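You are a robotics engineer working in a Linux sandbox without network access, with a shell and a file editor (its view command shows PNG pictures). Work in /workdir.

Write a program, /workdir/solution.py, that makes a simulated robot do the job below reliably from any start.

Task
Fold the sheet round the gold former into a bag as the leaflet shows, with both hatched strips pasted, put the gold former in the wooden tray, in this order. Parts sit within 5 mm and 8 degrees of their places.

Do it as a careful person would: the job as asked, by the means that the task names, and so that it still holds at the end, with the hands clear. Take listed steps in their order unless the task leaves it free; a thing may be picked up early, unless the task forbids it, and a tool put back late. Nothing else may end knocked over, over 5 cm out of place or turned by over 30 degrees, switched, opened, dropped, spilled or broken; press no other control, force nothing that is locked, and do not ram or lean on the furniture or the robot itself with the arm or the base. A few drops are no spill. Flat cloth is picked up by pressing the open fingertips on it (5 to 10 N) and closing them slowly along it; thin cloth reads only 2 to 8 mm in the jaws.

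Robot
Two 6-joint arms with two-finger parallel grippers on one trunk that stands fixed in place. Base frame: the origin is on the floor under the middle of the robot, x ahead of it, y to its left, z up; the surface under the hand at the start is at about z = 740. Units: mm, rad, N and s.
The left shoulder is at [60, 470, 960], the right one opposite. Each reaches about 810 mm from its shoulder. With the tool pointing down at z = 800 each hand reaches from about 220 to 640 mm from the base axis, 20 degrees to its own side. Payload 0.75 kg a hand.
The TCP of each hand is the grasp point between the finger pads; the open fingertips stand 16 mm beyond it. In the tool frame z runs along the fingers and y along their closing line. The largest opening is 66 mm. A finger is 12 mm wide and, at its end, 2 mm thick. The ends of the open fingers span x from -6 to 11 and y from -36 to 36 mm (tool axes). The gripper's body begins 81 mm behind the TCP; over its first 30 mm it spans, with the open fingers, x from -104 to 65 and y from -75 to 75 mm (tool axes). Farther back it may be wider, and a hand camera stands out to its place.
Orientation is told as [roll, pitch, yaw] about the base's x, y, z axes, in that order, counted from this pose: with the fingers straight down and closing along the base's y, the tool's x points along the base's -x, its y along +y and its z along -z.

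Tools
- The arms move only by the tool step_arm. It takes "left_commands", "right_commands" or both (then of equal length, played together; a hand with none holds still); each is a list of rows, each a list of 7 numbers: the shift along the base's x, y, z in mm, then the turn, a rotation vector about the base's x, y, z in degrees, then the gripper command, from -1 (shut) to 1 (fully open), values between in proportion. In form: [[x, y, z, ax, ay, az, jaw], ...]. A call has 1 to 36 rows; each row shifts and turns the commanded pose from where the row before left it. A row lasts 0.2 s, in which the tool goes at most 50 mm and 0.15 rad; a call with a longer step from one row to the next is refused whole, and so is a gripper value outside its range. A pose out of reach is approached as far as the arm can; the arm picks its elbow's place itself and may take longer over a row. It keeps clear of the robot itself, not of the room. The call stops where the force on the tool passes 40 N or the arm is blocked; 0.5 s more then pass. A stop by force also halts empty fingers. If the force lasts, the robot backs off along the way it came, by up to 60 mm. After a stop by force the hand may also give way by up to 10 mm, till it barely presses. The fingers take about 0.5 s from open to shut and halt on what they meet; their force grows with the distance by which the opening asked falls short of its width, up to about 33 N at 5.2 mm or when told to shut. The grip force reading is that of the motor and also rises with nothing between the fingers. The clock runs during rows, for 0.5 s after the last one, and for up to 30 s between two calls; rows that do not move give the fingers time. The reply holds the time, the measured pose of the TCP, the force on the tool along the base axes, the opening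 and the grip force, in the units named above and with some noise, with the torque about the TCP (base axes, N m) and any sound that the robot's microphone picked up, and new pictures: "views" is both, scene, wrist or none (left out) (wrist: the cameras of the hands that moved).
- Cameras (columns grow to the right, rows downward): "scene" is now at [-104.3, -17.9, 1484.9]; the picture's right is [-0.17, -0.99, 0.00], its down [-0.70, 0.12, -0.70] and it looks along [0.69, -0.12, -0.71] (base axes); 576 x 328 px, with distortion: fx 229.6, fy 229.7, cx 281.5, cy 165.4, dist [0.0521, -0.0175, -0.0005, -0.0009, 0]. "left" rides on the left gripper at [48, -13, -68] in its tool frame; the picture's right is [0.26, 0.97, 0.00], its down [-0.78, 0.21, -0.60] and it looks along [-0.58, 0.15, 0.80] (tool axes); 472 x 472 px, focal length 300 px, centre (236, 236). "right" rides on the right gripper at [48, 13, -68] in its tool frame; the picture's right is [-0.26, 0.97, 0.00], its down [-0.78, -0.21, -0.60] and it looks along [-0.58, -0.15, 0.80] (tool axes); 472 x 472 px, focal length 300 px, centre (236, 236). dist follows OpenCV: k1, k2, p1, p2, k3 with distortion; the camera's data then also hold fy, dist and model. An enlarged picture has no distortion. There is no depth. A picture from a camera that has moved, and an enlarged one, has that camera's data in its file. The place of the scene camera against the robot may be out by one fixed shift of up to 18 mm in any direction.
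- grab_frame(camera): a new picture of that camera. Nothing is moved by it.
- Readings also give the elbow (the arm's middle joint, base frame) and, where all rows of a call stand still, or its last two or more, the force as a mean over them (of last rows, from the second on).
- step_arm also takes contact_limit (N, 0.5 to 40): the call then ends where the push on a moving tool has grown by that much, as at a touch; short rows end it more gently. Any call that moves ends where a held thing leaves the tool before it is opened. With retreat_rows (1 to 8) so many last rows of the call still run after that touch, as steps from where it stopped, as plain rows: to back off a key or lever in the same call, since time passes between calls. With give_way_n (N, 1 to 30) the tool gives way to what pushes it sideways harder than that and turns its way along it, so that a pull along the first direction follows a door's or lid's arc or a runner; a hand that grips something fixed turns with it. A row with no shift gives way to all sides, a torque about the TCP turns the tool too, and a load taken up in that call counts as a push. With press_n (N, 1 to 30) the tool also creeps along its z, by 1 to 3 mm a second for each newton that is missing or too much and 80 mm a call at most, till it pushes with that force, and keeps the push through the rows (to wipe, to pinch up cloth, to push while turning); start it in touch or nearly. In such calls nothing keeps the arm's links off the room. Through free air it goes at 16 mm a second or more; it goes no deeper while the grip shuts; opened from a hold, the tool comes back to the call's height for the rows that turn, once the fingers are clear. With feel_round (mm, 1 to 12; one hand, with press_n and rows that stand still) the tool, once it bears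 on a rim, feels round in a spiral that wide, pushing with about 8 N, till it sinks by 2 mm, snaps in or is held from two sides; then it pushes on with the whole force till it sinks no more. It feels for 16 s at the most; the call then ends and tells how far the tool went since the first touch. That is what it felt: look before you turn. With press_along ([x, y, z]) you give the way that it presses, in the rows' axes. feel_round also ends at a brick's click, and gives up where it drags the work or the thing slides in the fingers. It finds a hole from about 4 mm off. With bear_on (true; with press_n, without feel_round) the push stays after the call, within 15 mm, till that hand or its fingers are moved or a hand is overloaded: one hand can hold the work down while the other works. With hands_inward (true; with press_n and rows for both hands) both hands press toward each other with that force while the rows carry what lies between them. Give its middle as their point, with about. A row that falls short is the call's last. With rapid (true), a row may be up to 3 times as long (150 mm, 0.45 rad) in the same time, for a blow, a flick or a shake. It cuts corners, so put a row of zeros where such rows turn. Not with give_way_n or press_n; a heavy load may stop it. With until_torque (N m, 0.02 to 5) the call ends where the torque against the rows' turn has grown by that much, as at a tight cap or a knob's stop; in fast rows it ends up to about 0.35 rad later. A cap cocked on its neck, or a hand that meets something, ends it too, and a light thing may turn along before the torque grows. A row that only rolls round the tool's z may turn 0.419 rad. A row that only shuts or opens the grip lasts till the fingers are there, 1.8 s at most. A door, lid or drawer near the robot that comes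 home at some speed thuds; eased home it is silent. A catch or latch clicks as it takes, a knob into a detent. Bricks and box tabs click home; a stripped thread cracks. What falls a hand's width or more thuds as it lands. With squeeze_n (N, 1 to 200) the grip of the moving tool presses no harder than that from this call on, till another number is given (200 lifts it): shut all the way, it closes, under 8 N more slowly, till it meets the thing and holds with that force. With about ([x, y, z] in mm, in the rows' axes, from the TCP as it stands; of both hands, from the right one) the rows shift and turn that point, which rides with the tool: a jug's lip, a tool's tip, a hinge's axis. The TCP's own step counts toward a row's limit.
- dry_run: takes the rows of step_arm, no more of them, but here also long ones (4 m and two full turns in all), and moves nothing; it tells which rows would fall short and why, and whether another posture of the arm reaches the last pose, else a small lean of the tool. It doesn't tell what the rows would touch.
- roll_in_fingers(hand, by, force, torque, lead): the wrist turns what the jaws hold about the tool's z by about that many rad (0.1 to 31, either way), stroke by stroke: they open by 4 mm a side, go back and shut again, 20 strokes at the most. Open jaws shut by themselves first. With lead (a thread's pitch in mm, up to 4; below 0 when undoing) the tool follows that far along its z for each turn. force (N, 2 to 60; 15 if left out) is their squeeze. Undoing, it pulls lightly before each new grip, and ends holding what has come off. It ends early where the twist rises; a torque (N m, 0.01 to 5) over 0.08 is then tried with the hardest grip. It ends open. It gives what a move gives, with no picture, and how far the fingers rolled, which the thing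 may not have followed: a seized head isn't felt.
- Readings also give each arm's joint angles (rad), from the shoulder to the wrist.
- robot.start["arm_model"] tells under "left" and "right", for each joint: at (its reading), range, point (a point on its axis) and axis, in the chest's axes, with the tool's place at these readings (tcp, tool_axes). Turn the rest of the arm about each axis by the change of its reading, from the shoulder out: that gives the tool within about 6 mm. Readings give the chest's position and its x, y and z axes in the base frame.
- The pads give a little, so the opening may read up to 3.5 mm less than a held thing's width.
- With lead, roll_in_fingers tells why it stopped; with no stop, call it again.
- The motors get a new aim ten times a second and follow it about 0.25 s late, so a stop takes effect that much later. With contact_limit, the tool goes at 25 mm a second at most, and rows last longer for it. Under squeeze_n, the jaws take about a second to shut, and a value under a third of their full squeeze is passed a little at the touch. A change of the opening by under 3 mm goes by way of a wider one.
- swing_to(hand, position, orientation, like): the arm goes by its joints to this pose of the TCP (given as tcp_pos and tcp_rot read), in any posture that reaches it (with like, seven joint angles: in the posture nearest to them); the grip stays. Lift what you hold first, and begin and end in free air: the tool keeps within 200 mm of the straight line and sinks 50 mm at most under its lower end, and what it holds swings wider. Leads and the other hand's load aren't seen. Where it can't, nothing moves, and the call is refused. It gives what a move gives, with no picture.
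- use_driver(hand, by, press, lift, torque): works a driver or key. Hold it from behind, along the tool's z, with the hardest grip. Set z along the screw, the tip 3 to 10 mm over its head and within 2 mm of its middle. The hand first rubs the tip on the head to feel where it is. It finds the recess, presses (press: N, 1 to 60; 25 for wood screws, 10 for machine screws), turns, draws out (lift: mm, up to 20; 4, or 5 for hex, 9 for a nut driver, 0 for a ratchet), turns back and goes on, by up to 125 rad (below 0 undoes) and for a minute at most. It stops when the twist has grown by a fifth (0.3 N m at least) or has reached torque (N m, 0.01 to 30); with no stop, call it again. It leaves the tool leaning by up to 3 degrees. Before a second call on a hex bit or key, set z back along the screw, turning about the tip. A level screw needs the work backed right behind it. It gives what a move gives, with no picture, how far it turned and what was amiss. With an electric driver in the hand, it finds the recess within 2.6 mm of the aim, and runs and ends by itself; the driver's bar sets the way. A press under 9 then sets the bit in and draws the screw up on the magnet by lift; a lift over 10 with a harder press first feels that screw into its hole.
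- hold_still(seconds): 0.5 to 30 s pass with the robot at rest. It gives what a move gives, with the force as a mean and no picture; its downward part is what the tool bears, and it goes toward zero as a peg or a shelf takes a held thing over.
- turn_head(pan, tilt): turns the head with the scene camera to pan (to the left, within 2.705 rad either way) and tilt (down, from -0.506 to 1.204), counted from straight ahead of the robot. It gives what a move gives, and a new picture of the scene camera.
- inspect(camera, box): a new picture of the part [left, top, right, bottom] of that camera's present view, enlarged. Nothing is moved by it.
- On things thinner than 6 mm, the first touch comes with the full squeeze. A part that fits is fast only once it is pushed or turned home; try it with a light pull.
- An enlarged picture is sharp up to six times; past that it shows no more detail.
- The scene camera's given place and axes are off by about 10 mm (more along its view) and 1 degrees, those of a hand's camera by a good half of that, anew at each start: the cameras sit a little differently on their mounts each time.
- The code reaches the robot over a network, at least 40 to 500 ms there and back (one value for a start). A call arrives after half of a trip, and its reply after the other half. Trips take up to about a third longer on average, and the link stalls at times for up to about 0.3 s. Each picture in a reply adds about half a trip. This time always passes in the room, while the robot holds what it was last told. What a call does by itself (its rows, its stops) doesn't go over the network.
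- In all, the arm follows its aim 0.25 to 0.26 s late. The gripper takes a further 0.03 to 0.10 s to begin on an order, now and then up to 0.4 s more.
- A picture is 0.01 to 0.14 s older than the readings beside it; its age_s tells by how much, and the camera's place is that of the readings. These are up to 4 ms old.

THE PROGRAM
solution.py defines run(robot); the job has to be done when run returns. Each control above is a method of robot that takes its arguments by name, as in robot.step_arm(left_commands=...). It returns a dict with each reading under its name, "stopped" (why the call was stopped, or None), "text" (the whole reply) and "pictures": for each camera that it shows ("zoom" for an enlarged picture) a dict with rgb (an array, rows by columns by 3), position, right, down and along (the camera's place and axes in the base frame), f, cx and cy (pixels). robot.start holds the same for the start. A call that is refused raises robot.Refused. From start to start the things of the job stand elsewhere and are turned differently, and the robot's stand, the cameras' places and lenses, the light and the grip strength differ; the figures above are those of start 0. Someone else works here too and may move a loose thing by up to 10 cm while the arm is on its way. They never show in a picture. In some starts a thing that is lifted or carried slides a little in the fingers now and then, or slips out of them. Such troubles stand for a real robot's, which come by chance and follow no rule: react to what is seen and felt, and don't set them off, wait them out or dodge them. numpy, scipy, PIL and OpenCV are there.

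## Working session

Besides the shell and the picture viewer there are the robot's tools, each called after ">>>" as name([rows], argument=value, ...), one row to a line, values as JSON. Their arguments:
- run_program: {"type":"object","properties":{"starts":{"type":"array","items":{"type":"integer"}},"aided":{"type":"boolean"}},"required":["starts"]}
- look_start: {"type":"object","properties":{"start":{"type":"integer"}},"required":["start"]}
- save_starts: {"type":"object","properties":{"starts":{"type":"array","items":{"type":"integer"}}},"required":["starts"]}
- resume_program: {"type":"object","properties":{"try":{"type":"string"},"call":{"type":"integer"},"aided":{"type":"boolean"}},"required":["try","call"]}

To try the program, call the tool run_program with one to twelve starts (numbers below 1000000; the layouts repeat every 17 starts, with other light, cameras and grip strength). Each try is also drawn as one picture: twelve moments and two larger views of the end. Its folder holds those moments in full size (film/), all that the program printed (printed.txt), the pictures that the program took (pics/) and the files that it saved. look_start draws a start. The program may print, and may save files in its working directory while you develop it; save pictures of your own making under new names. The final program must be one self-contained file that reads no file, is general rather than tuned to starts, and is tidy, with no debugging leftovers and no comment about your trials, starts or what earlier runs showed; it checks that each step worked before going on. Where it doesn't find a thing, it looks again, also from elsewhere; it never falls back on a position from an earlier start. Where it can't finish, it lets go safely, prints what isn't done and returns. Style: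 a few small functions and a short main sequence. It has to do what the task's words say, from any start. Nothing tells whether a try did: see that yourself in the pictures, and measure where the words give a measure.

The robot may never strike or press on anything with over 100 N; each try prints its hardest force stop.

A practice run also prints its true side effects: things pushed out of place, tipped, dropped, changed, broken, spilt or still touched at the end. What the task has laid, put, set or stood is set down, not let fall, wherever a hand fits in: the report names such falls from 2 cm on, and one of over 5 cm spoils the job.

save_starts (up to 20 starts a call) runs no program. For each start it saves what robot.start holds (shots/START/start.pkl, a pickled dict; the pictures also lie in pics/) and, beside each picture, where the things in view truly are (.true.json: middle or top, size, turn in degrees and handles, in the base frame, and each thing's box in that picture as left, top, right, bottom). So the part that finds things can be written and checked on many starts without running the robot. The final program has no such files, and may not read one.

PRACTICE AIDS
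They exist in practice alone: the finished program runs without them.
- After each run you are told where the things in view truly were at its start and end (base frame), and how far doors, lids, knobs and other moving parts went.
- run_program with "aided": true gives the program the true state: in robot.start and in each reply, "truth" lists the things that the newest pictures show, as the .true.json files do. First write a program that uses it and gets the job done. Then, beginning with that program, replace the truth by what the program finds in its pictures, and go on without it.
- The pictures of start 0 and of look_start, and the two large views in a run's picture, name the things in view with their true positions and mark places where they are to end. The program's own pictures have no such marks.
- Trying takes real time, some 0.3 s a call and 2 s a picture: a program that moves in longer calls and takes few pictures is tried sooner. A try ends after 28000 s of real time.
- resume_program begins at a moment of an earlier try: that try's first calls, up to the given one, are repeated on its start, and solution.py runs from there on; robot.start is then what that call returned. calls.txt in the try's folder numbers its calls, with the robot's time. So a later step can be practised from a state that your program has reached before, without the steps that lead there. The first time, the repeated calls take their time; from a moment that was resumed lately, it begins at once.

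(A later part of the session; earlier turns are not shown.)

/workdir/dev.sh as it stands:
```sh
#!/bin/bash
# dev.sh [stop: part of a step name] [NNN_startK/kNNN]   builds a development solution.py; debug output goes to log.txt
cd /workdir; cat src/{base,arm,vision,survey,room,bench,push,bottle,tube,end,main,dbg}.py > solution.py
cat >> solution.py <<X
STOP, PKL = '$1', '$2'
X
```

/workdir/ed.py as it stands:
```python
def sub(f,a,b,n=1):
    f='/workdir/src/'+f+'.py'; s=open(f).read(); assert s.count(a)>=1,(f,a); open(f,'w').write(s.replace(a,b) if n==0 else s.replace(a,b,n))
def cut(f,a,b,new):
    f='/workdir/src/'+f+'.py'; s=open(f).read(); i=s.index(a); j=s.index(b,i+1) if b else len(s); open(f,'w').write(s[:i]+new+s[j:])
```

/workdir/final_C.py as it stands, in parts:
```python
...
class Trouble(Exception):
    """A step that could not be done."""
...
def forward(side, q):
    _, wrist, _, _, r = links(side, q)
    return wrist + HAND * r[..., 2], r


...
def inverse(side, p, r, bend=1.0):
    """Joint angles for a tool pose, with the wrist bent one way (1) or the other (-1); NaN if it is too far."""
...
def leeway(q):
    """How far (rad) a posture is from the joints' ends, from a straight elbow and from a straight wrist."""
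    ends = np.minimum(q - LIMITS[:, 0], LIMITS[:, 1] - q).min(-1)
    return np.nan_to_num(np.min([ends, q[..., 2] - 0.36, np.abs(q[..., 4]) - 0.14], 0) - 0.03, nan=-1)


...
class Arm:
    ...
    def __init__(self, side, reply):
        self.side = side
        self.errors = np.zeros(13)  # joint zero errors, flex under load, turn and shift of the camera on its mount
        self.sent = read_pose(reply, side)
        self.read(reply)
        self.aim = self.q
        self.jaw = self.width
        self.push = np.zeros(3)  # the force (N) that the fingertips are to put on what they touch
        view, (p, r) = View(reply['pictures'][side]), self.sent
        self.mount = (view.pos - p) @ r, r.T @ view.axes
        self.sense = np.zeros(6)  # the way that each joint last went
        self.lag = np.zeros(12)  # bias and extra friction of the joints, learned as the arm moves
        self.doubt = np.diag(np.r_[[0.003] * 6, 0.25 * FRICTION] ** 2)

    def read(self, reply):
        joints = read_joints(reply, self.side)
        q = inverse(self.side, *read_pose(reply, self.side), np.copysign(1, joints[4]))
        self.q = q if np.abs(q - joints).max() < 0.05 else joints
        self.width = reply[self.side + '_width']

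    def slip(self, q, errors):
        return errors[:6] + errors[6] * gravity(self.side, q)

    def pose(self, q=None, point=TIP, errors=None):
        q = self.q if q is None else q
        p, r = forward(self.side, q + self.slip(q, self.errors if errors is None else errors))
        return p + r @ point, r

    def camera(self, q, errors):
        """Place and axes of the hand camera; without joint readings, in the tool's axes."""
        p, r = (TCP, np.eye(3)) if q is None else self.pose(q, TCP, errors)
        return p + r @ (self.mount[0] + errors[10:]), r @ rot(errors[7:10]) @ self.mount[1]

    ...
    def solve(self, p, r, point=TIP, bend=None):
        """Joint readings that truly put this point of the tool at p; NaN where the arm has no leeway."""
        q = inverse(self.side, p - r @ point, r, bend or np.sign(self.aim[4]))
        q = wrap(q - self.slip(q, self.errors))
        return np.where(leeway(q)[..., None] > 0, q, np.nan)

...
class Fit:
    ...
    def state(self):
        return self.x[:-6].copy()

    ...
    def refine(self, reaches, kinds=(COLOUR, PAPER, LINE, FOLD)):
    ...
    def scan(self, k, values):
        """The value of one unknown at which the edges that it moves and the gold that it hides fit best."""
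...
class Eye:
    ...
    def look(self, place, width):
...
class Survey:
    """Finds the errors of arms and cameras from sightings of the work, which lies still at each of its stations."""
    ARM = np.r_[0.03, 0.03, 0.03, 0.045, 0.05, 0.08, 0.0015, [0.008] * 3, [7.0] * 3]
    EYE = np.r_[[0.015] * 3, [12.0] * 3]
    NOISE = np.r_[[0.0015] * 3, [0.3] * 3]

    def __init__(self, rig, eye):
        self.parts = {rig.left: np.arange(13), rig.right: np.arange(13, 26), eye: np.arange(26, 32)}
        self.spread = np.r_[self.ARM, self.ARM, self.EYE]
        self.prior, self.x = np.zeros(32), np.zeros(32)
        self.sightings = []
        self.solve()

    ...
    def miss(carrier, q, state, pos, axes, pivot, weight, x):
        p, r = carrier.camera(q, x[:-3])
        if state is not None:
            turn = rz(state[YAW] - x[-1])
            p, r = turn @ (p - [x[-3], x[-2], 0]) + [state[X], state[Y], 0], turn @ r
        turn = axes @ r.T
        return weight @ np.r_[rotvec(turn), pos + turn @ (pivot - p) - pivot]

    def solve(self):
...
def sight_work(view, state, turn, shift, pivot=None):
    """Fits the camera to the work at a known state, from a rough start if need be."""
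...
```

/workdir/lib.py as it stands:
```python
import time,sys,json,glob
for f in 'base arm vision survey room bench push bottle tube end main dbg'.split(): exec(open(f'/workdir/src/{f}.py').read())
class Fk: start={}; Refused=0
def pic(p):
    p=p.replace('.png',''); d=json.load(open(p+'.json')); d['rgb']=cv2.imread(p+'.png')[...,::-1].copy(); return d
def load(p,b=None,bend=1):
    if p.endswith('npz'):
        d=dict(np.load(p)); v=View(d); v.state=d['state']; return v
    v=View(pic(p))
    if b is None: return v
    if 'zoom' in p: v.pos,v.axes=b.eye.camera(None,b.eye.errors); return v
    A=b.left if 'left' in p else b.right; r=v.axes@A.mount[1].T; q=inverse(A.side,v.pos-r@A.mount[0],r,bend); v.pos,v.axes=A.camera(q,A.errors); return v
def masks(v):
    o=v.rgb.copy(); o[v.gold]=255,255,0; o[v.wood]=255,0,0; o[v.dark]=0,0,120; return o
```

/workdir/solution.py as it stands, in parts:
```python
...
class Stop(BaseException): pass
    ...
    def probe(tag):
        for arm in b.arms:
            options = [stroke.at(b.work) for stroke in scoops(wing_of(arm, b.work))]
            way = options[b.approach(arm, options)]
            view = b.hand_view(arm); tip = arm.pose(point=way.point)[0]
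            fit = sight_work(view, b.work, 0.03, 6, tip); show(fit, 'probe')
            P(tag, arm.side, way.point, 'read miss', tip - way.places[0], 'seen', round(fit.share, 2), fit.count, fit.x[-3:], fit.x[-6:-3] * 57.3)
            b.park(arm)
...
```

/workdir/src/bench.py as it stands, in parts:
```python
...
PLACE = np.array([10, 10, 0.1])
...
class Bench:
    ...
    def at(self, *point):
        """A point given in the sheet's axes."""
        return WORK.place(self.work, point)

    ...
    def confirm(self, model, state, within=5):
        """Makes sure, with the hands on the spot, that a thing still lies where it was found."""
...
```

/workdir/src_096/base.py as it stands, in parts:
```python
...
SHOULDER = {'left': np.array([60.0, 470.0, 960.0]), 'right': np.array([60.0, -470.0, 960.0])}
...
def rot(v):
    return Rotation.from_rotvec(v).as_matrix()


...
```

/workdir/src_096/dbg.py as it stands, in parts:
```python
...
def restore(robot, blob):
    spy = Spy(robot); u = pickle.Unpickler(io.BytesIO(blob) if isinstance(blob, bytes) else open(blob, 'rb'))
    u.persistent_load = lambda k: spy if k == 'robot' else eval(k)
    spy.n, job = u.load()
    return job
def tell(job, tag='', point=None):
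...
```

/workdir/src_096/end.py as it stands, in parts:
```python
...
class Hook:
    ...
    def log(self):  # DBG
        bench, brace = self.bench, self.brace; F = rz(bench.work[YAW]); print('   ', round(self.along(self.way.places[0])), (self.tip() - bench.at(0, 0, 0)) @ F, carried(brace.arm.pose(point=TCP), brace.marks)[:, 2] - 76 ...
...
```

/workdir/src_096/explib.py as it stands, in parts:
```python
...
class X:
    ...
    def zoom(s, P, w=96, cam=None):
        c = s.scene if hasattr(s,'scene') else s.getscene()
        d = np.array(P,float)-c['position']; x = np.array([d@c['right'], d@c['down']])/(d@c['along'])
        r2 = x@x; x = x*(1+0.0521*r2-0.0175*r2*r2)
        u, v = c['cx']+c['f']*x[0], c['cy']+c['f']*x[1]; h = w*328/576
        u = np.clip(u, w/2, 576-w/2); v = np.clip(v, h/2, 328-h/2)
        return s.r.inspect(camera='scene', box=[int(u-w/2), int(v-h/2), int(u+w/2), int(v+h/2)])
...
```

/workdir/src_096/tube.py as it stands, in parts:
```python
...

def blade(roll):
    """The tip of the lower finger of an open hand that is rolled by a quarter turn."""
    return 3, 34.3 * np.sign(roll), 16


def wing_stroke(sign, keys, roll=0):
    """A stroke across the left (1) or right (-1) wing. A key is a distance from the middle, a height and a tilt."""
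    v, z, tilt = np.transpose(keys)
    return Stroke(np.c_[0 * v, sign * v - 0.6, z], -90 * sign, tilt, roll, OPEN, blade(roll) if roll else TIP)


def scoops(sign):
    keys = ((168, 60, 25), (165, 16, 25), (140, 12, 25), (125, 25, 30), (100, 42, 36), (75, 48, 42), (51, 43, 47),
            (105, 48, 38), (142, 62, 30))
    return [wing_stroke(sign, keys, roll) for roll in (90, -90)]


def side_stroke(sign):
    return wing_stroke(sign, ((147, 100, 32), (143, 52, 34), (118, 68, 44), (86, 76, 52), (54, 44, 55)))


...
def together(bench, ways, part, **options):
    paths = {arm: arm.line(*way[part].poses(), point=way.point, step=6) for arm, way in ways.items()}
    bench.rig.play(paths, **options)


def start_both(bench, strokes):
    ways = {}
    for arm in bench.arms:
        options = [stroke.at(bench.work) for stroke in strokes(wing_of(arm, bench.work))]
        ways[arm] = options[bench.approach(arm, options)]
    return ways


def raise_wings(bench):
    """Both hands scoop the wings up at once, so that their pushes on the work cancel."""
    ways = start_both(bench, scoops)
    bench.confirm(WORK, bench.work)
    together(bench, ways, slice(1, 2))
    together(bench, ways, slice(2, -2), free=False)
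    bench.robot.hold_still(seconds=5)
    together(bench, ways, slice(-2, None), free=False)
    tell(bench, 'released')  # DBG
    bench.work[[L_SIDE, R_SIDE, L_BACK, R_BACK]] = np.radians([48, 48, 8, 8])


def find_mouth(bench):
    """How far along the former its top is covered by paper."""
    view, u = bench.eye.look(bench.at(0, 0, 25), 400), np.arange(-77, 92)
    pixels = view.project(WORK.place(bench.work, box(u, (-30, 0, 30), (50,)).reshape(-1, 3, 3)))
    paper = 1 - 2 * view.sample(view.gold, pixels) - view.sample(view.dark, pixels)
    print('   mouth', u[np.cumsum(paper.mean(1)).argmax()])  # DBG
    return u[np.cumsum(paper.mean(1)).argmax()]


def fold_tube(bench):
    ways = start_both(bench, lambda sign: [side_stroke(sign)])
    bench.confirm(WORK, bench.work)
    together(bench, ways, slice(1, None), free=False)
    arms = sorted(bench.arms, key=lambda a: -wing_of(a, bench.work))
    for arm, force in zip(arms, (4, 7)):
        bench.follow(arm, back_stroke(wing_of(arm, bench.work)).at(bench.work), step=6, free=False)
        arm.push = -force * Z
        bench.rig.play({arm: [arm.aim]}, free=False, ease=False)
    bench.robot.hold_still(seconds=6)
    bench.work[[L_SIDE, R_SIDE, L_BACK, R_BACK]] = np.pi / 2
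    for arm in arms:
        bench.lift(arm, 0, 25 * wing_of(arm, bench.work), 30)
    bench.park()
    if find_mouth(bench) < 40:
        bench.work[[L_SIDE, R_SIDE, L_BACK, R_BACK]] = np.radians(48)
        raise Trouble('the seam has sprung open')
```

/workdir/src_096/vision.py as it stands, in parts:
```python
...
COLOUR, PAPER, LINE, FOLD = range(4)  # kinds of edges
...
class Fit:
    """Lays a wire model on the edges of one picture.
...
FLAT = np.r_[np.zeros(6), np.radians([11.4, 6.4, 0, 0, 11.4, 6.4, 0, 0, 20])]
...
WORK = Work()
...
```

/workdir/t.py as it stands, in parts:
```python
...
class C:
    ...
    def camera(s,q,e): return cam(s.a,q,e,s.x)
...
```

>>> resume_program(try="097_start1043", call=73, aided=true)

```text
start 1043: the program ran to its end; ended at 294 s after 24 calls; force stops 0; side effects: none; picture: runs/098_start1043/film.png
truly, at the start (base frame, mm): white scored sheet middle [387.0, 248.0, 740.0], turned -149.0 degrees; gold former middle [405.0, 219.0, 765.0], turned -149.0 degrees; tray top [366.0, -133.0, 745.0], turned -86.0 degrees; wooden tray middle [366.0, -133.0, 750.0], turned -86.0 degrees; white scored sheet right back flap middle [277.0, 180.0, 760.0], turned to 6.4 degrees (shut 90.0, open 0.0); paste bottle middle [330.0, 480.0, 821.0], turned -90.0 degrees; white scored sheet right side flap middle [323.0, 208.0, 746.0], turned to 11.4 degrees (shut 90.0, open 0.0); white scored sheet left point flap middle [447.0, 394.0, 759.0], turned to -0.0 degrees (shut 90.0, open 0.0); white scored sheet left tuck flap middle [404.0, 365.0, 745.0], turned to -0.0 degrees (shut 90.0, open 0.0); white scored sheet left back flap middle [498.0, 312.0, 760.0], turned to 6.4 degrees (shut 90.0, open 0.0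); white scored sheet bottom flap middle [335.0, 336.0, 748.0], turned to 19.9 degrees (shut 90.0, open 0.0); white scored sheet right point flap middle [229.0, 265.0, 759.0], turned to -0.0 degrees (shut 90.0, open 0.0); white scored sheet left side flap middle [452.0, 285.0, 745.0], turned to 11.4 degrees (shut 90.0, open 0.0); white scored sheet right tuck flap middle [276.0, 288.0, 746.0], turned to -0.0 degrees (shut 90.0, open 0.0); leaflet middle [651.0, 199.0, 873.0], turned -89.0 degrees
truly, at the end (base frame, mm): white scored sheet middle [351.0, 148.0, 740.0], turned -91.0 degrees; gold former middle [384.0, 147.0, 765.0], turned -91.0 degrees; tray top [366.0, -133.0, 745.0], turned -86.0 degrees; paste bottle middle [330.0, 480.0, 821.0], turned -90.0 degrees; white scored sheet left back flap middle [355.0, 276.0, 760.0], turned to 6.4 degrees (shut 90.0, open 0.0); white scored sheet left point flap middle [258.0, 277.0, 759.0], turned to -0.0 degrees (shut 90.0, open 0.0); white scored sheet left side flap middle [354.0, 223.0, 746.0], turned to 11.7 degrees (shut 90.0, open 0.0); finished printed bag middle [680.0, -280.0, 820.0], turned -107.0 degrees
truly, parts that move: white scored sheet right back flap turns from 90 (shut) to 0 (open) degrees: 6.4 at the start, 6.4 to 6.4 on the way, 6.4 at the end; white scored sheet right side flap turns from 90 (shut) to 0 (open) degrees: 11.4 at the start, 11.4 to 11.7 on the way, 11.7 at the end; white scored sheet left point flap turns from 90 (shut) to 0 (open) degrees: -0 at the start, -0 to -0 on the way, -0 at the end; white scored sheet left tuck flap turns from 90 (shut) to 0 (open) degrees: -0 at the start, -0 to -0 on the way, -0 at the end; white scored sheet left back flap turns from 90 (shut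) to 0 (open) degrees: 6.4 at the start, 6.4 to 6.4 on the way, 6.4 at the end; white scored sheet bottom flap turns from 90 (shut) to 0 (open) degrees: 19.9 at the start, 19.9 to 19.9 on the way, 19.9 at the end; white scored sheet right point flap turns from 90 (shut) to 0 (open) degrees: -0 at the start, -0 to -0 on the way, -0 at the end; white scored sheet left side flap turns from 90 (shut) to 0 (open) degrees: 11.4 at the start, 11.4 to 11.7 on the way, 11.7 at the end
before left [ 3.  34.3 16. ] read miss [-1.  -1.7 -2.5] seen 1.0 116 [-0.7 -3.4  0.2] [ 0.8 -0.6  0. ]
before right [ 3.  34.3 16. ] read miss [0.8 1.  2. ] seen 0.83 232 [0.4 2.3 1.6] [-0.5 -0.8 -0.4]
[12, 9, 9, 1, 1, 7, 0, 2, 1, 1, 1, 2, 5, 7, 7, 4, 5, 4, 12, 0, 1, 3, 12, 4, 36, 5, 0] [383.4 250.2  -1.  383.9 244.2  -1.  347.5 144.6  -0. ] [347.8 145.8  -0. ] [ 2.3  0.6 -0.1 -7.3  0.5 -3.4]
after left [ 3.  34.3 16. ] read miss [-4.2 -0.7 -0.6] seen 1.0 115 [-1.  -4.8 -0. ] [ 0.9 -0.5  0.3]
after right [  3.  -34.3  16. ] read miss [ 2.9 -1.9  2.2] seen 0.94 187 [-0.7  1.9  2.6] [-1.2 -0.3 -0.4]
```

```bash
cd /workdir && ls runs/098_start1043/*.pkl runs/098_start1043/*probe.npz; cat > t2.py <<'E'
exec(open('t.py').read().split('def test')[0])
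b=restore(Fk,'runs/097_start1043/k073.pkl'); b2=restore(Fk,glob.glob('runs/098_start1043/k*.pkl')[0])
def q_of(arm,v):
    r=v.axes@(rot(arm.errors[7:10])@arm.mount[1]).T; p=v.pos-r@(arm.mount[0]+arm.errors[10:])
    qs=[inverse(arm.side,p,r,bd) for bd in (1,-1)]; q=max(qs,key=lambda q:leeway(q)+0.3*np.sign(q[4])); return q-arm.slip(q,arm.errors)
probes=[]
for k,f in enumerate(sorted(glob.glob('runs/098_start1043/*probe.npz'))):
    B=b if k<2 else b2; arm=B.arms[k%2]; v=load(f); q=q_of(arm,v); fit=sight_work(v,v.state,0.03,6,arm.pose(q)[0]); probes.append((k%2,q,fit))
sv=load('runs/097_start1043/v071_sheet.npz')
s=b.survey; cs={a:C(a) for a in b.arms}; N=len(names); n=len(s.x)
S=[(u,partial(Survey.miss,cs[m.args[0]],*m.args[1:]) if m.args[0] in cs else m) for u,m in s.sightings]
def res(y):
    cs[b.left].x=y[n:n+N]; cs[b.right].x=y[n+N:]
    return np.concatenate([m(y[u]) for u,m in S]+[(y[:n]-s.prior)/s.spread])
for opt in ({},{'sx':4,'sy':4,'sz':2},{'sy':8},{'rx':4,'ry':4},{'sx':4,'sy':6,'sz':2,'rx':3,'ry':3},{'sy':6,'rx':3,'ry':3,'side_el':2,'side_wr':1}):
    e=np.array([opt.get(k,1e-6) for k in names]); y=np.r_[s.x,np.zeros(2*N)]; sp=np.r_[s.spread,e,e]
    for _ in range(2):
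        r0=res(y); J=np.array([(res(y+d)-r0)*1e3 for d in np.diag(sp*1e-3)]).T
        y=y+sp*np.linalg.lstsq(np.vstack([J,np.eye(len(y))[n:]]),-np.r_[r0,(y/sp)[n:]],rcond=None)[0]
    chi=(res(y)**2).sum()
    sv.pos,sv.axes=b.eye.camera(None,y[26:32]); st=Fit(sv,WORK,b.work,np.r_[PLACE,np.zeros(12)]).refine((16,8),(COLOUR,)).refine((10,5,3)).state
    out=[]
    for a,q,fit in probes:
        m=Survey.miss(cs[b.arms[a]],q,fit.state,*fit.camera(),fit.pivot,np.eye(6),np.r_[y[13*a:13*a+13],st[:3]]); out.append(m[3:].round(1))
    P(opt,int(chi),st[:2],'\n    ',*out)
E
python t2.py
```

```text
runs/098_start1043/k091.pkl
runs/098_start1043/v075_probe.npz
runs/098_start1043/v078_probe.npz
runs/098_start1043/v093_probe.npz
runs/098_start1043/v096_probe.npz
{} 115 [347.6 147.4] 
     [-0.8 -3.9 -0.2] [0.5 2.4 1.1] [-0.9 -3.5 -0.5] [-0.9  3.4  1.9]
{'sx': 4, 'sy': 4, 'sz': 2} 98 [349.3 147.9] 
     [-0.8 -1.6 -0.1] [ 1.5 -0.2  0.7] [-0.9 -1.2 -0.4] [0.2 1.  1.6]
{'sy': 8} 98 [349.1 149.1] 
     [-0.7 -1.3 -0.2] [ 1.6 -0.5  0.6] [-0.8 -0.9 -0.5] [0.4 0.7 1.6]
{'rx': 4, 'ry': 4} 78 [346.5 146.8] 
     [-0.8 -3.1 -0.2] [-0.4  1.8  0.3] [-0.9 -2.6 -0.5] [-1.9  2.2  0.7]
{'sx': 4, 'sy': 6, 'sz': 2, 'rx': 3, 'ry': 3} 68 [348.1 147.7] 
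     [-0.8 -1.2 -0.2] [ 0.6 -0.3  0. ] [-0.9 -0.8 -0.5] [-0.8  0.3  0.6]
{'sy': 6, 'rx': 3, 'ry': 3, 'side_el': 2, 'side_wr': 1} 64 [347.7 147.9] 
     [-0.7 -1.2 -0.2] [ 0.9 -0.7  0.2] [-0.8 -0.8 -0.5] [-0.5 -0.1  0.8]
```

```bash
cd /workdir && cat > t3.py <<'E'
exec(open('t.py').read().split('def test')[0])
N=len(names); opts=({},{'sx':4,'sy':4,'sz':2},{'sx':3,'sy':4,'sz':1.5,'rx':2,'ry':2},{'sx':4,'sy':6,'sz':2,'rx':3,'ry':3},{'sy':5,'rx':2.5,'ry':2.5})
tot=[]
for f in sorted(glob.glob('runs/097_start1043/k03*.pkl')+glob.glob('runs/095_*/k03*.pkl')+glob.glob('runs/08[34]_*/k03*.pkl')):
    b=restore(Fk,f); s=b.survey; cs={a:C(a) for a in b.arms}; n=len(s.x)
    S=[(u,partial(Survey.miss,cs[m.args[0]],*m.args[1:]) if m.args[0] in cs else m) for u,m in s.sightings]
    def res(y):
        cs[b.left].x=y[n:n+N]; cs[b.right].x=y[n+N:]
        return np.concatenate([m(y[u]) for u,m in S]+[(y[:n]-s.prior)/s.spread])
    y=np.r_[s.x,np.zeros(2*N)]; sp=np.r_[s.spread,np.ones(2*N)]; r0=res(y); J=np.array([(res(y+d)-r0)*1e3 for d in np.diag(sp*1e-3)]).T
    row=[];ex=''
    for opt in opts:
        e=np.array([opt.get(k,1e-6) for k in names]); A=np.vstack([J*np.r_[np.ones(n),e,e],np.eye(len(y))[n:]]); r=np.r_[r0,np.zeros(2*N)]; cv=[]
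        for i,(u,m) in enumerate(S):
            if m.args[1] is None: continue
            keep_=np.ones(len(r),bool); keep_[6*i:6*i+6]=False
            d=np.linalg.lstsq(A[keep_],-r[keep_],rcond=None)[0]; w=(A@d+r)[6*i:6*i+6]; cv.append([w@w,np.linalg.norm(np.linalg.solve(m.args[-1],w)[3:])])
        row.append(np.mean(cv,0)); d=np.linalg.lstsq(A,-r,rcond=None)[0]
        if opt is opts[3]: ex=str((d[n:n+N]*e)[:5].round(1))+str((d[n+N:]*e)[:5].round(1))
    tot.append(row); P(f[5:20],' | '.join(f'{a:.1f} {c:.2f}' for a,c in row),ex)
P(np.mean(tot,0).round(2).tolist())
E
python t3.py
```

```text
083_start210/k0 10.0 2.03 | 9.1 1.84 | 6.2 1.48 | 5.6 1.38 | 5.7 1.41 [ 0.3 -3.6 -0.3  0.5 -0.9][-0.9  4.9  0.4 -3.  -7. ]
083_start212/k0 10.8 2.70 | 11.0 2.59 | 10.9 2.54 | 11.0 2.49 | 11.0 2.66 [ 1.6  0.2  1.5  1.9 -0.4][-0.9  0.3  1.4 -2.8  2. ]
083_start213/k0 5.4 2.18 | 5.4 2.12 | 5.6 2.16 | 5.8 2.15 | 5.7 2.22 [ 1.   2.1  0.8 -0.6 -0.2][-1.   3.7  1.  -1.4  2.8]
083_start215/k0 20.0 1.85 | 16.5 1.86 | 12.3 1.78 | 12.0 1.80 | 12.5 1.79 [-0.7 -1.5 -0.4  5.1  4.9][-1.5 -1.1  2.1  0.3  1.5]
084_start209/k0 7.6 1.47 | 8.0 1.48 | 7.9 1.44 | 8.4 1.45 | 7.9 1.48 [-0.4  0.4  1.1  1.   0.3][-0.1  0.4 -0.4 -1.1  3.4]
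084_start216/k0 10.0 1.91 | 9.8 1.86 | 7.4 1.68 | 7.2 1.64 | 7.4 1.71 [-0.2 -0.9 -1.1  1.   5.9][ 0.9  3.1  1.5 -2.   2.6]
084_start217/k0 5.6 1.90 | 5.3 1.86 | 4.6 1.80 | 4.3 1.78 | 4.7 1.82 [ 0.3 -0.3 -0.1 -0.9  3.1][ 0.9  2.8  1.9 -1.5  3.5]
084_start218/k0 4.7 1.72 | 4.5 1.54 | 4.6 1.58 | 4.7 1.57 | 5.0 1.72 [ 0.4  2.6  1.6 -0.   0.9][-0.3 -1.2  0.5  1.  -0.4]
084_start219/k0 7.2 1.87 | 7.3 1.81 | 6.7 1.78 | 6.7 1.77 | 6.7 1.79 [ 0.6 -3.3  0.3  1.3  1.2][ 0.1  1.   1.1 -3.9 -0.7]
084_start220/k0 7.8 1.86 | 7.7 1.70 | 6.9 1.67 | 6.7 1.67 | 7.6 1.83 [ 0.1 -1.3  2.   2.   1.7][ 0.5  2.2  1.3 -0.6  2.5]
095_start1045/k 6.2 2.07 | 6.6 2.06 | 6.7 2.08 | 6.8 2.08 | 6.5 2.11 [ 0.8  0.4  0.9  0.9 -0.2][-1.6  0.8  1.1 -1.4  0.9]
095_start1068/k 4.4 2.03 | 4.3 1.85 | 4.3 1.85 | 4.4 1.83 | 4.8 2.00 [-0.5  1.9  2.  -0.1  1.8][ 1.3 -2.5  0.   0.7 -1. ]
095_start227/k0 13.6 2.47 | 13.5 2.38 | 11.6 2.16 | 11.3 2.11 | 11.3 2.11 [ 0.2 -1.6 -0.2  1.7 -1. ][ 0.3  4.8  0.6 -3.9 -5.7]
095_start230/k0 8.2 2.02 | 8.3 1.98 | 8.2 1.97 | 8.2 1.94 | 8.2 2.01 [ 0.6 -0.2  1.1  0.2  1.3][-1.4  2.   0.6 -2.2  3.2]
097_start1043/k 10.5 1.96 | 9.9 1.90 | 6.1 1.65 | 5.6 1.62 | 5.7 1.61 [ 0.5 -2.9 -0.4  1.3 -1.1][ 0.2  4.5 -0.6 -3.2 -5.3]
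[[8.79, 2.0], [8.48, 1.92], [7.34, 1.84], [7.25, 1.82], [7.39, 1.88]]
```

```bash
cd /workdir && cat > t4.py <<'E'
exec(open('lib.py').read())
import builtins,re,os; P=builtins.print
def check(v,work):
    work=work.copy(); work[[L_SIDE, R_SIDE, L_BACK, R_BACK]] = np.radians([48, 48, 7, 7]); t=time.time()
    fit = Fit(v, WORK, work, np.r_[PLACE/2, np.zeros(12)]).refine((10, 5), (COLOUR,))
    for side in (L_SIDE, R_SIDE): fit.scan(side, np.radians(np.arange(9, 61, 3)))
    fit.refine((5,3))
    return np.degrees(fit.state[[L_SIDE,R_SIDE]]), (fit.state-work)[:3]*[1,1,57.3], round(fit.share,2), round(time.time()-t,1)
print=lambda *a,**k:None
for d in sorted(glob.glob('runs/09[57]_*')+glob.glob('runs/08[34]_*')):
    j=glob.glob(d+'/v*_Treleased.jpg')
    if not j: continue
    n=int(j[0].split('/v')[1][:3]); im=cv2.imread(j[0]).astype(int)
    k=[f for f in sorted(glob.glob(d+'/k*.pkl')) if int(f[-7:-4])<n][-1]; b=restore(Fk,k)
    c=[f for f in glob.glob(d+'/pics/*zoom.png') if n<=int(os.path.basename(f)[:3])<n+70]
    f=min(c,key=lambda f:(lambda i:np.abs(i-im).mean() if i.shape==im.shape else 999)(cv2.imread(f)))
    P(d,*check(load(f,b),b.work),[l[9:75] for l in open(d+'/log.txt') if l.startswith('released')][0])
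b=restore(Fk,'runs/097_start1043/k145.pkl')
v=load('runs/096_start1043/pics/136_zoom.png',b); w=Fit(v,WORK,b.work,np.r_[PLACE,np.zeros(12)]).refine((16,8),(COLOUR,)).refine((10,5,3)).state
for p in (136,144): P(p,*check(load(f'runs/096_start1043/pics/{p}_zoom.png',b),w))
E
python t4.py
```

```text
runs/083_start210 [48. 48.] [ 3.8  0.7 -0.1] 0.85 0.3 t=291 48 7 48 7 0 0 0 0 20 | sheet [5.9 0.2 0. ] -1 t0 | former [ 
runs/083_start211 [48. 51.] [ 2.1  1.5 -0.2] 0.79 0.2 t=296 49 7 46 7 0 0 0 0 20 | sheet [5.9 4.2 0. ] -0 t0 | former [5
runs/083_start212 [48. 45.] [-0.5 -1.6 -0.4] 0.77 0.3 t=275 48 7 46 7 0 0 0 0 20 | sheet [-2.5  3.6  0. ] -1 t0 | former
runs/083_start213 [48. 48.] [-0.7  0.5  0.5] 0.74 0.3 t=288 48 8 47 7 0 0 0 0 20 | sheet [-1.7  0.3  0. ] 0 t0 | former 
runs/083_start214 [48. 48.] [-1.   0.2  0.1] 0.86 0.3 t=319 49 7 48 7 0 0 0 0 20 | sheet [-0.7  0.2  0. ] 1 t0 | former 
runs/083_start215 [48. 48.] [ 1.7 -0.9 -0.4] 0.8 0.2 t=288 49 7 46 7 0 0 0 0 20 | sheet [-3.9 -5.5  0. ] -1 t0 | former
runs/084_start209 [48. 45.] [-0.2  1.7  0.5] 0.84 0.3 t=300 48 7 45 7 0 0 0 0 20 | sheet [-7.9  3.2  0. ] 1 t0 | former 
runs/084_start216 [48. 48.] [-0.4  0.4 -0.5] 0.82 0.3 t=300 49 7 48 7 0 0 0 0 20 | sheet [ 3.1 -5.   0. ] 0 t0 | former 
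runs/084_start217 [60. 51.] [-0.6  1.4  0.2] 0.72 0.2 t=355 48 7 48 7 0 0 0 0 20 | sheet [ 2.4 -4.5  0. ] 1 t0 | former 
runs/084_start218 [45. 48.] [-0.7  2.6 -0.6] 0.8 0.2 t=306 46 7 49 7 0 0 0 0 20 | sheet [2.4 1.6 0. ] -1 t0 | former [2
runs/084_start219 [48. 45.] [0.6 1.5 0.7] 0.79 0.2 t=299 48 7 47 7 0 0 0 0 20 | sheet [ 7.2 -0.7  0. ] 0 t0 | former 
runs/084_start220 [48. 48.] [ 2.2 -0.5  0.7] 0.79 0.2 t=356 49 7 48 7 0 0 0 0 20 | sheet [3.  2.1 0. ] 1 t0 | former [2.
runs/095_start1045 [48. 48.] [-0.6  2.   0.2] 0.88 0.3 t=278 48 7 47 7 0 0 0 0 20 | sheet [-1.2  1.9  0. ] 0 t0 | former 
runs/095_start1068 [48. 48.] [-1.5  0.   0.1] 0.89 0.3 t=250 48 7 46 7 0 0 0 0 20 | sheet [3.2 4.7 0. ] 0 t0 | former [3.
runs/095_start229 [48. 48.] [ 0.3 -0.4  0.9] 0.81 0.3 t=291 48 7 48 8 0 0 0 0 20 | sheet [-2.2  3.4  0. ] 1 t0 | former 
runs/095_start230 [48. 48.] [0.  0.1 0.4] 0.77 0.3 t=300 48 7 49 7 0 0 0 0 20 | sheet [-2.6  1.4  0. ] -1 t0 | former
runs/097_start1043 [48. 48.] [4.2 3.1 0.7] 0.84 0.3 t=352 48 7 49 7 0 0 0 0 20 | sheet [7.4 2.4 0. ] 0 t0 | former [6.
136 [12.  9.] [0.3 0.4 0.2] 0.89 0.3
144 [48.  9.] [ 4.1  0.6 -0.1] 0.93 0.2
```

```bash
cd /workdir && python - <<'E'
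from ed import *
sub('arm',"        self.errors = np.zeros(13)  # joint zero errors, flex under load, turn and shift of the camera on its mount",
 "        self.errors = np.zeros(18)  # joint zeros, flex under load, turn and shift of the camera and of the shoulder")
sub('arm',"""        q = self.q if q is None else q
        p, r = forward(self.side, q + self.slip(q, self.errors if errors is None else errors))
        return p + r @ point, r
""","""        q, errors = self.q if q is None else q, self.errors if errors is None else errors
        (p, r), (shift, tilt) = forward(self.side, q + self.slip(q, errors)), self.stand(errors)
        return shift + (p + r @ point) @ tilt.T, tilt @ r
""")
sub('arm',"""    def pose(self, q=None""","""    def stand(self, errors):
        \"\"\"Shift and tilt that take the whole arm from where it is said to be mounted to where it is.\"\"\"
        tilt = rot([*errors[13:15], 0])
        return SHOULDER[self.side] - tilt @ SHOULDER[self.side] + errors[15:], tilt

    def pose(self, q=None""")
sub('arm',"(self.mount[0] + errors[10:])","(self.mount[0] + errors[10:13])")
sub('arm',"""        q = inverse(self.side, p - r @ point, r, bend or np.sign(self.aim[4]))
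""","""        shift, tilt = self.stand(self.errors)
        q = inverse(self.side, (p - r @ point - shift) @ tilt, tilt.T @ r, bend or np.sign(self.aim[4]))
""")
sub('survey',"0.0015, [0.008] * 3, [7.0] * 3]","0.0015, [0.008] * 3, [7.0] * 3, 0.006, 0.006, 4, 6, 2]")
sub('survey',"{rig.left: np.arange(13), rig.right: np.arange(13, 26), eye: np.arange(26, 32)}","{rig.left: np.arange(18), rig.right: np.arange(18, 36), eye: np.arange(36, 42)}")
sub('survey',"np.zeros(32), np.zeros(32)","np.zeros(42), np.zeros(42)")
sub('tube',"""def scoops(sign):
    keys = ((168, 60, 25), (165, 16, 25), (140, 12, 25), (125, 25, 30), (100, 42, 36), (75, 48, 42), (51, 43, 47),
            (105, 48, 38), (142, 62, 30))
""","""def scoops(sign, wider=0):
    \"\"\"The lower finger goes under a flat wing and lifts it against the former; the last two keys let go.\"\"\"
    keys = ((169 + wider, 60, 25), (166 + wider, 16, 25), (140, 12, 25), (125, 25, 30), (100, 42, 36), (75, 48, 42),
            (51, 43, 47), (105, 48, 38), (142, 62, 30))
""")
sub('tube',"""    return wing_stroke(sign, ((147, 100, 32), (143, 52, 34), (118, 68, 44), (86, 76, 52), (54, 44, 55)))
""","""    \"\"\"Both fingertips lay a half-raised wing against the former; the last two keys let go.\"\"\"
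    return wing_stroke(sign, ((147, 100, 32), (143, 52, 34), (118, 68, 44), (86, 76, 52), (54, 44, 55),
                              (118, 68, 44), (143, 52, 34)))
""")
cut('tube','def raise_wings(bench):','def find_mouth(bench):','''def flat_wings(bench):
    """Looks where the work lies and which of its wings have sprung back only half way. Returns the others."""
    view, spread = bench.eye.look(bench.at(0, 0, 25), 560), np.r_[PLACE / 2, np.zeros(12)]
    bench.work[[L_SIDE, R_SIDE]] = HALF_RAISED
    fit, flat = Fit(view, WORK, bench.work, spread).refine((10, 5), (COLOUR,)), []
    for sign, side in ((1, L_SIDE), (-1, R_SIDE)):
        if fit.scan(side, np.radians(np.arange(9, 58, 3))) < np.radians(30):
            bench.work[side] = FLAT[side]
            flat.append(sign)
    bench.work = Fit(view, WORK, np.r_[fit.state[:3], bench.work[3:]], spread).refine((5, 3)).state
    return flat


def raise_wings(bench):
    """Both hands raise the wings at once, so that their pushes cancel. A wing that is missed is taken more widely."""
    flat = flat_wings(bench)
    for wider in (0, 6, 12):
        ways = start_both(bench, lambda sign: scoops(sign, wider) if sign in flat else [side_stroke(sign)])
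        bench.confirm(WORK, bench.work)
        together(bench, ways, slice(1, 2))
        together(bench, ways, slice(2, -2), free=False)
        bench.robot.hold_still(seconds=5)
        together(bench, ways, slice(-2, None), free=False)
        flat = flat_wings(bench)
        tell(bench, 'released')  # DBG
        if not flat:
            return
    raise Trouble('a side does not come up')


''')
sub('tube',"    together(bench, ways, slice(1, None), free=False)\n    arms","    together(bench, ways, slice(1, -2), free=False)\n    arms")
sub('tube',"R_BACK]] = np.radians(48)\n","R_BACK]] = HALF_RAISED\n")
sub('tube',"def blade(roll):","HALF_RAISED = np.radians(48)  # to which a crease springs back from a right angle\n\n\ndef blade(roll):")
E
sed -n 1,20p src/tube.py; sed -n 60,125p src/tube.py; cat sims.sh; grep -n 'errors\|raise_wings\|find_mouth\|scan' sim.py | cut -c1-200
```

```text
# ---------------------------------------------------------------- the tube: sides up, left back down, right back on top

HALF_RAISED = np.radians(48)  # to which a crease springs back from a right angle


def blade(roll):
    """The tip of the lower finger of an open hand that is rolled by a quarter turn."""
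    return 3, 34.3 * np.sign(roll), 16


def wing_stroke(sign, keys, roll=0):
    """A stroke across the left (1) or right (-1) wing. A key is a distance from the middle, a height and a tilt."""
    v, z, tilt = np.transpose(keys)
    return Stroke(np.c_[0 * v, sign * v - 0.6, z], -90 * sign, tilt, roll, OPEN, blade(roll) if roll else TIP)


def scoops(sign, wider=0):
    """The lower finger goes under a flat wing and lifts it against the former; the last two keys let go."""


def start_both(bench, strokes):
    ways = {}
    for arm in bench.arms:
        options = [stroke.at(bench.work) for stroke in strokes(wing_of(arm, bench.work))]
        ways[arm] = options[bench.approach(arm, options)]
    return ways


def flat_wings(bench):
    """Looks where the work lies and which of its wings have sprung back only half way. Returns the others."""
    view, spread = bench.eye.look(bench.at(0, 0, 25), 560), np.r_[PLACE / 2, np.zeros(12)]
    bench.work[[L_SIDE, R_SIDE]] = HALF_RAISED
    fit, flat = Fit(view, WORK, bench.work, spread).refine((10, 5), (COLOUR,)), []
    for sign, side in ((1, L_SIDE), (-1, R_SIDE)):
        if fit.scan(side, np.radians(np.arange(9, 58, 3))) < np.radians(30):
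            bench.work[side] = FLAT[side]
            flat.append(sign)
    bench.work = Fit(view, WORK, np.r_[fit.state[:3], bench.work[3:]], spread).refine((5, 3)).state
    return flat


def raise_wings(bench):
    """Both hands raise the wings at once, so that their pushes cancel. A wing that is missed is taken more widely."""
    flat = flat_wings(bench)
    for wider in (0, 6, 12):
        ways = start_both(bench, lambda sign: scoops(sign, wider) if sign in flat else [side_stroke(sign)])
        bench.confirm(WORK, bench.work)
        together(bench, ways, slice(1, 2))
        together(bench, ways, slice(2, -2), free=False)
        bench.robot.hold_still(seconds=5)
        together(bench, ways, slice(-2, None), free=False)
        flat = flat_wings(bench)
        tell(bench, 'released')  # DBG
        if not flat:
            return
    raise Trouble('a side does not come up')


def find_mouth(bench):
    """How far along the former its top is covered by paper."""
    view, u = bench.eye.look(bench.at(0, 0, 25), 400), np.arange(-77, 92)
    pixels = view.project(WORK.place(bench.work, box(u, (-30, 0, 30), (50,)).reshape(-1, 3, 3)))
    paper = 1 - 2 * view.sample(view.gold, pixels) - view.sample(view.dark, pixels)
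    print('   mouth', u[np.cumsum(paper.mean(1)).argmax()])  # DBG
    return u[np.cumsum(paper.mean(1)).argmax()]


def fold_tube(bench):
    ways = start_both(bench, lambda sign: [side_stroke(sign)])
    bench.confirm(WORK, bench.work)
    together(bench, ways, slice(1, -2), free=False)
    arms = sorted(bench.arms, key=lambda a: -wing_of(a, bench.work))
    for arm, force in zip(arms, (4, 7)):
        bench.follow(arm, back_stroke(wing_of(arm, bench.work)).at(bench.work), step=6, free=False)
        arm.push = -force * Z
        bench.rig.play({arm: [arm.aim]}, free=False, ease=False)
    bench.robot.hold_still(seconds=6)
    bench.work[[L_SIDE, R_SIDE, L_BACK, R_BACK]] = np.pi / 2
    for arm in arms:
        bench.lift(arm, 0, 25 * wing_of(arm, bench.work), 30)
    bench.park()
    if find_mouth(bench) < 40:
        bench.work[[L_SIDE, R_SIDE, L_BACK, R_BACK]] = HALF_RAISED
        raise Trouble('the seam has sprung open')
#!/bin/bash
cd /workdir; a=(); b=(); i=0; for s in "$@"; do if ((i++%2)); then a+=($s); else b+=($s); fi; done
OMP_NUM_THREADS=1 python sim.py ${a[@]} > /tmp/sim0.txt 2>&1 & OMP_NUM_THREADS=1 python sim.py ${b[@]} > /tmp/sim1.txt 2>&1; wait; sort /tmp/sim?.txt | cut -c1-170
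38:    G['bare_spots']=lambda *a:[]; m=iter([83,55,-77]); G['find_mouth']=lambda *a:next(m)
39:    G['Fit']=type('F',(),{'__init__':lambda *a:None,'refine':lambda s,*a:s,'scan':lambda s,k,v:v[-1],'share':1})
```

```bash
cd /workdir && python - <<'E'
from ed import *
cut('tube','def flat_wings(bench):','def find_mouth(bench):','''def sight_wings(bench):
    """Notes which of the wings have come up, and where the work has yielded to."""
    view, spread = bench.eye.look(bench.at(0, 0, 25), 560), np.r_[PLACE / 2, np.zeros(12)]
    bench.work[[L_SIDE, R_SIDE]] = HALF_RAISED
    fit = Fit(view, WORK, bench.work, spread).refine((10, 5), (COLOUR,))
    for side in (L_SIDE, R_SIDE):
        if fit.scan(side, np.radians(np.arange(9, 58, 3))) < np.radians(30):
            bench.work[side] = FLAT[side]
    bench.work = Fit(view, WORK, np.r_[fit.state[:3], bench.work[3:]], spread).refine((5, 3)).state


def raise_wings(bench):
    """Both hands raise the wings at once, so that their pushes cancel. A wing that is missed is taken more widely."""
    def stands(sign):
        return bench.work[L_SIDE if sign > 0 else R_SIDE] >= HALF_RAISED
    for wider in (0, 6, 12):
        ways = start_both(bench, lambda sign: [side_stroke(sign)] if stands(sign) else scoops(sign, wider))
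        bench.confirm(WORK, bench.work)
        together(bench, ways, slice(1, 2))
        together(bench, ways, slice(2, -2), free=False)
        bench.robot.hold_still(seconds=5)
        together(bench, ways, slice(-2, None), free=False)
        sight_wings(bench)
        tell(bench, 'released')  # DBG
        if stands(1) and stands(-1):
            return
    raise Trouble('a side does not come up')


''')
E
cat sim.py
```

```text
# kinematic dry run of the whole job with stubbed senses: sim.py seeds...
import time,sys,json,glob
for f in 'base arm vision survey room bench push bottle tube end main dbg'.split(): exec(compile(''.join(l if '# DBG' not in l else '\n' for l in open(f'src/{f}.py')),f'src/{f}.py','exec'))
src=open('plan1.py').read(); exec(src[src.index('def layout'):src.index('def sim(')])
print=builtins.print
class Fk: start={}; Refused=KeyError
b0=restore(Fk(),'runs/059_start28/k009.pkl')
def one(s):
    rng=np.random.default_rng(s); b=setup(s%17,rng); log=[]; n=rng.normal
    b.room.holder=np.r_[b.room.holder[:2]+n(size=2)*3,0]; b.room.tray+=n(size=3)*[3,3,.01]; b.work[:3]+=n(size=3)*[3,3,.01]
    rig=b.rig=Rig.__new__(Rig); rig.left,rig.right=b.arms; b.move,b.grip=rig.move,None; worst=[99,'']; calls=[0]
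    for a,a0 in zip(b.arms,b0.arms): a.mount=a0.mount; a.width=66; a.force=np.zeros(3); a.push=np.zeros(3)
    def play(paths,**k):
        calls[0]+=max(map(len,paths.values()))+6
        for a,p in paths.items():
            g=b.room.hand_gap(a,np.array(p),max(a.jaw,a.width if a.jaw==0 and a.held else 0)).min()
            if g<worst[0] and not (a is b.left and any(f.name in('take','put_back','fly','lift') for f in traceback.extract_stack())): worst[:]=g,a.side+':'+'/'.join(f.name for f in traceback.extract_stack()[2:-1])
            a.q=a.aim=p[-1]
        d=cdist(*[carried(a.pose(point=TCP),hand_points(a.jaw)) for a in b.arms]).min()
        if d<5: log.append(f'HANDS{d:.0f}')
    def grip(a,o): a.jaw=o; a.held=o==0; a.width=o or 28; return a.width
    def setp(a,q): a.q=a.aim=q
    for a in b.arms: a.held=False
    rig.play=play; b.grip=grip; rig.set_posture=setp
    b.robot=type('R',(),{'hold_still':lambda *a,**k:None,'Refused':KeyError})()
    def fw(): b.work[:3]+=n(size=3)*[2.5,2.5,.025]; return type('F',(),{'model':WORK})
    b.find_work=fw; b.brace=None; b.confirm_tray=b.find_tray=b.find_holder=lambda:None; b.confirm=lambda m,s,**k:type('F',(),{'state':s}); b.hand_view=lambda *a,**k:type("V",(),{"on_level":lambda p,z:p,"project":lambda p:p,"gold":np.ones(3,bool),"wood":np.ones(3,bool)})
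    b.search=lambda *a,**k:type('F',(),{'state':a[2][:3].copy()+n(size=3)*[2,2,.02]})
    ax1=rot(n(size=3)*[.01,.04,.01])@unit(Bottle.NOZZLE); c1=Bottle.NOZZLE-101*unit(Bottle.NOZZLE)+n(size=3)*[3,1,3]; b.room.seat=np.zeros(3)
    G=globals(); G['sight_band']=lambda v,ax:(np.r_[b.room.holder[:2],857],ax) if ax[2]==-1 else (c1,ax1)
    G['headroom']=lambda b,a,blk,**k:a.pose(point=TCP)[0][2]-774; bc=G.setdefault('bc0',best_carry)
    def bc2(*a):
        r=bc(*a)
        if len(a[2])>1 and 'm' not in ''.join(log): log.append(f'm{r[0]:.1f}')
        return r
    G['best_carry']=bc2
    G['paint']=lambda *a:np.ones(3)
    G['bare_spots']=lambda *a:[]; m=iter([83,55,-77]); G['find_mouth']=lambda *a:next(m)
    G['Fit']=type('F',(),{'__init__':lambda *a:None,'refine':lambda s,*a:s,'scan':lambda s,k,v:v[-1],'share':1})
    sh=G.setdefault('shove0',shove)
    def sh2(bench,push,count):
        w=bench.work[:3].copy(); sh(bench,push,count); spin=bench.work[R_BACK]<1 and push.sense and push.pivot<0 and rng.random()<.3; log.append('s' if spin else 'p')
        if spin: bench.work[:3]=w+np.clip(1.6*(bench.work[YAW]-w[2]),-.8,.8)*Z
        c=bench.room.clearance(footprint(bench.work),bench.work[:3])
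        if c<-6: log.append(f'({c:.0f})')
    G['shove']=sh2
    try:
        for prepare,steps in STAGES[1:]:
            if prepare is not Bench.find_tray: prepare(b)
            log.append(str((b.work[:3]*[1,1,57.3]).round().astype(int)))
            for f in steps.values(): f(b)
            let_go(b)
        res='ok'
    except Trouble as e: res='FAIL '+str(e)+' '+'/'.join(f.name for f in traceback.extract_tb(e.__traceback__)[1:])
    print(s,s%17,res,''.join(log),f'gap {worst[0]:.0f} {worst[1] if worst[0]<3 else ""} {calls[0]/5:.0f}s',flush=True)
for s in map(int,sys.argv[1:]): one(s)
```

```bash
cd /workdir && python - <<'E'
s=open('sim.py').read()
s=s.replace("a.mount=a0.mount;","a.mount=a0.mount; a.errors=np.r_[a.errors[:13],n(size=5)*[.004,.004,2,3,1]];")
s=s.replace("    sh=G.setdefault(","    def sw(b): b.work[[L_SIDE,R_SIDE]]=HALF_RAISED; b.work[:3]+=n(size=3)*[2,2,.01]\n    G['sight_wings']=sw\n    sh=G.setdefault(")
open('sim.py','w').write(s)
E
time ./sims.sh $(seq 600 616); ./dev.sh; sed -i 's/else scoops(sign, wider))/else scoops(sign, wider or -14 * (sign < 0)))/' solution.py; grep -c 'wider or' solution.py
```

```text
600 5 ok p[350 151  18]pp[398 107 -74][403  88 -74]m6.5 gap 16  461s
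601 6 ok p[335 139   9]pp[432 142 -87][433 122 -87]m6.5 gap 15  465s
602 7 ok pp[343  62  -3]pp[425 104 -81][428  84 -81]m6.5 gap 13  481s
603 8 ok pp[ 398  144 -189]pp[ 364  105 -108][ 362  101 -108]m6.5 gap 16  475s
604 9 ok pp[ 350   34 -169]ppp[ 378   -1 -101][ 379    4 -101]m6.5 gap 13  499s
605 10 ok pp[ 348  125 -170]pp[439  56 -85][440  51 -85]m6.5 gap 11  479s
606 11 ok p[334 169  13]pppppp[329 130 -87][329 140 -87]m6.5 gap 9  555s
607 12 ok pp[ 372   73 -194]pp[332   8 -96][330 -12 -96]m6.5 gap 16  470s
608 13 ok pppp[ 337  225 -174]ppp[402 191 -98][403 196 -98]m6.5 gap 6  541s
609 14 ok p[428 151 166]pp[ 386  106 -102][ 381   86 -102]m6.5 gap 16  453s
610 15 ok ps[373  91  13]pp[399  45 -68][407  26 -68]m6.5 gap 16  475s
611 16 ok ppppppp[378 179  -4]pp[384 133 -74][388 118 -74]m6.0 gap 8  572s
612 0 ok p[363 144   2]pp[397 110 -80][400  90 -80]m6.5 gap 16  453s
613 1 ok ppp[362 150  -1]ppp[340 122 -90][340 102 -90]m6.5 gap 15  504s
614 2 ok p[ 466   23 -192]pp[403 -15 -91][402 -30 -91]m6.5 gap 16  455s
615 3 ok pp[ 400   59 -160]pp[386  35 -92][385  15 -92]m6.5 gap 16  471s
616 4 FAIL the work cannot be pushed to where the hands can get at it hold_tube/arrange pp[342 176  10] gap 4  170s
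1
real	5m11.606s
user	6m56.655s
sys	0m18.555s
```

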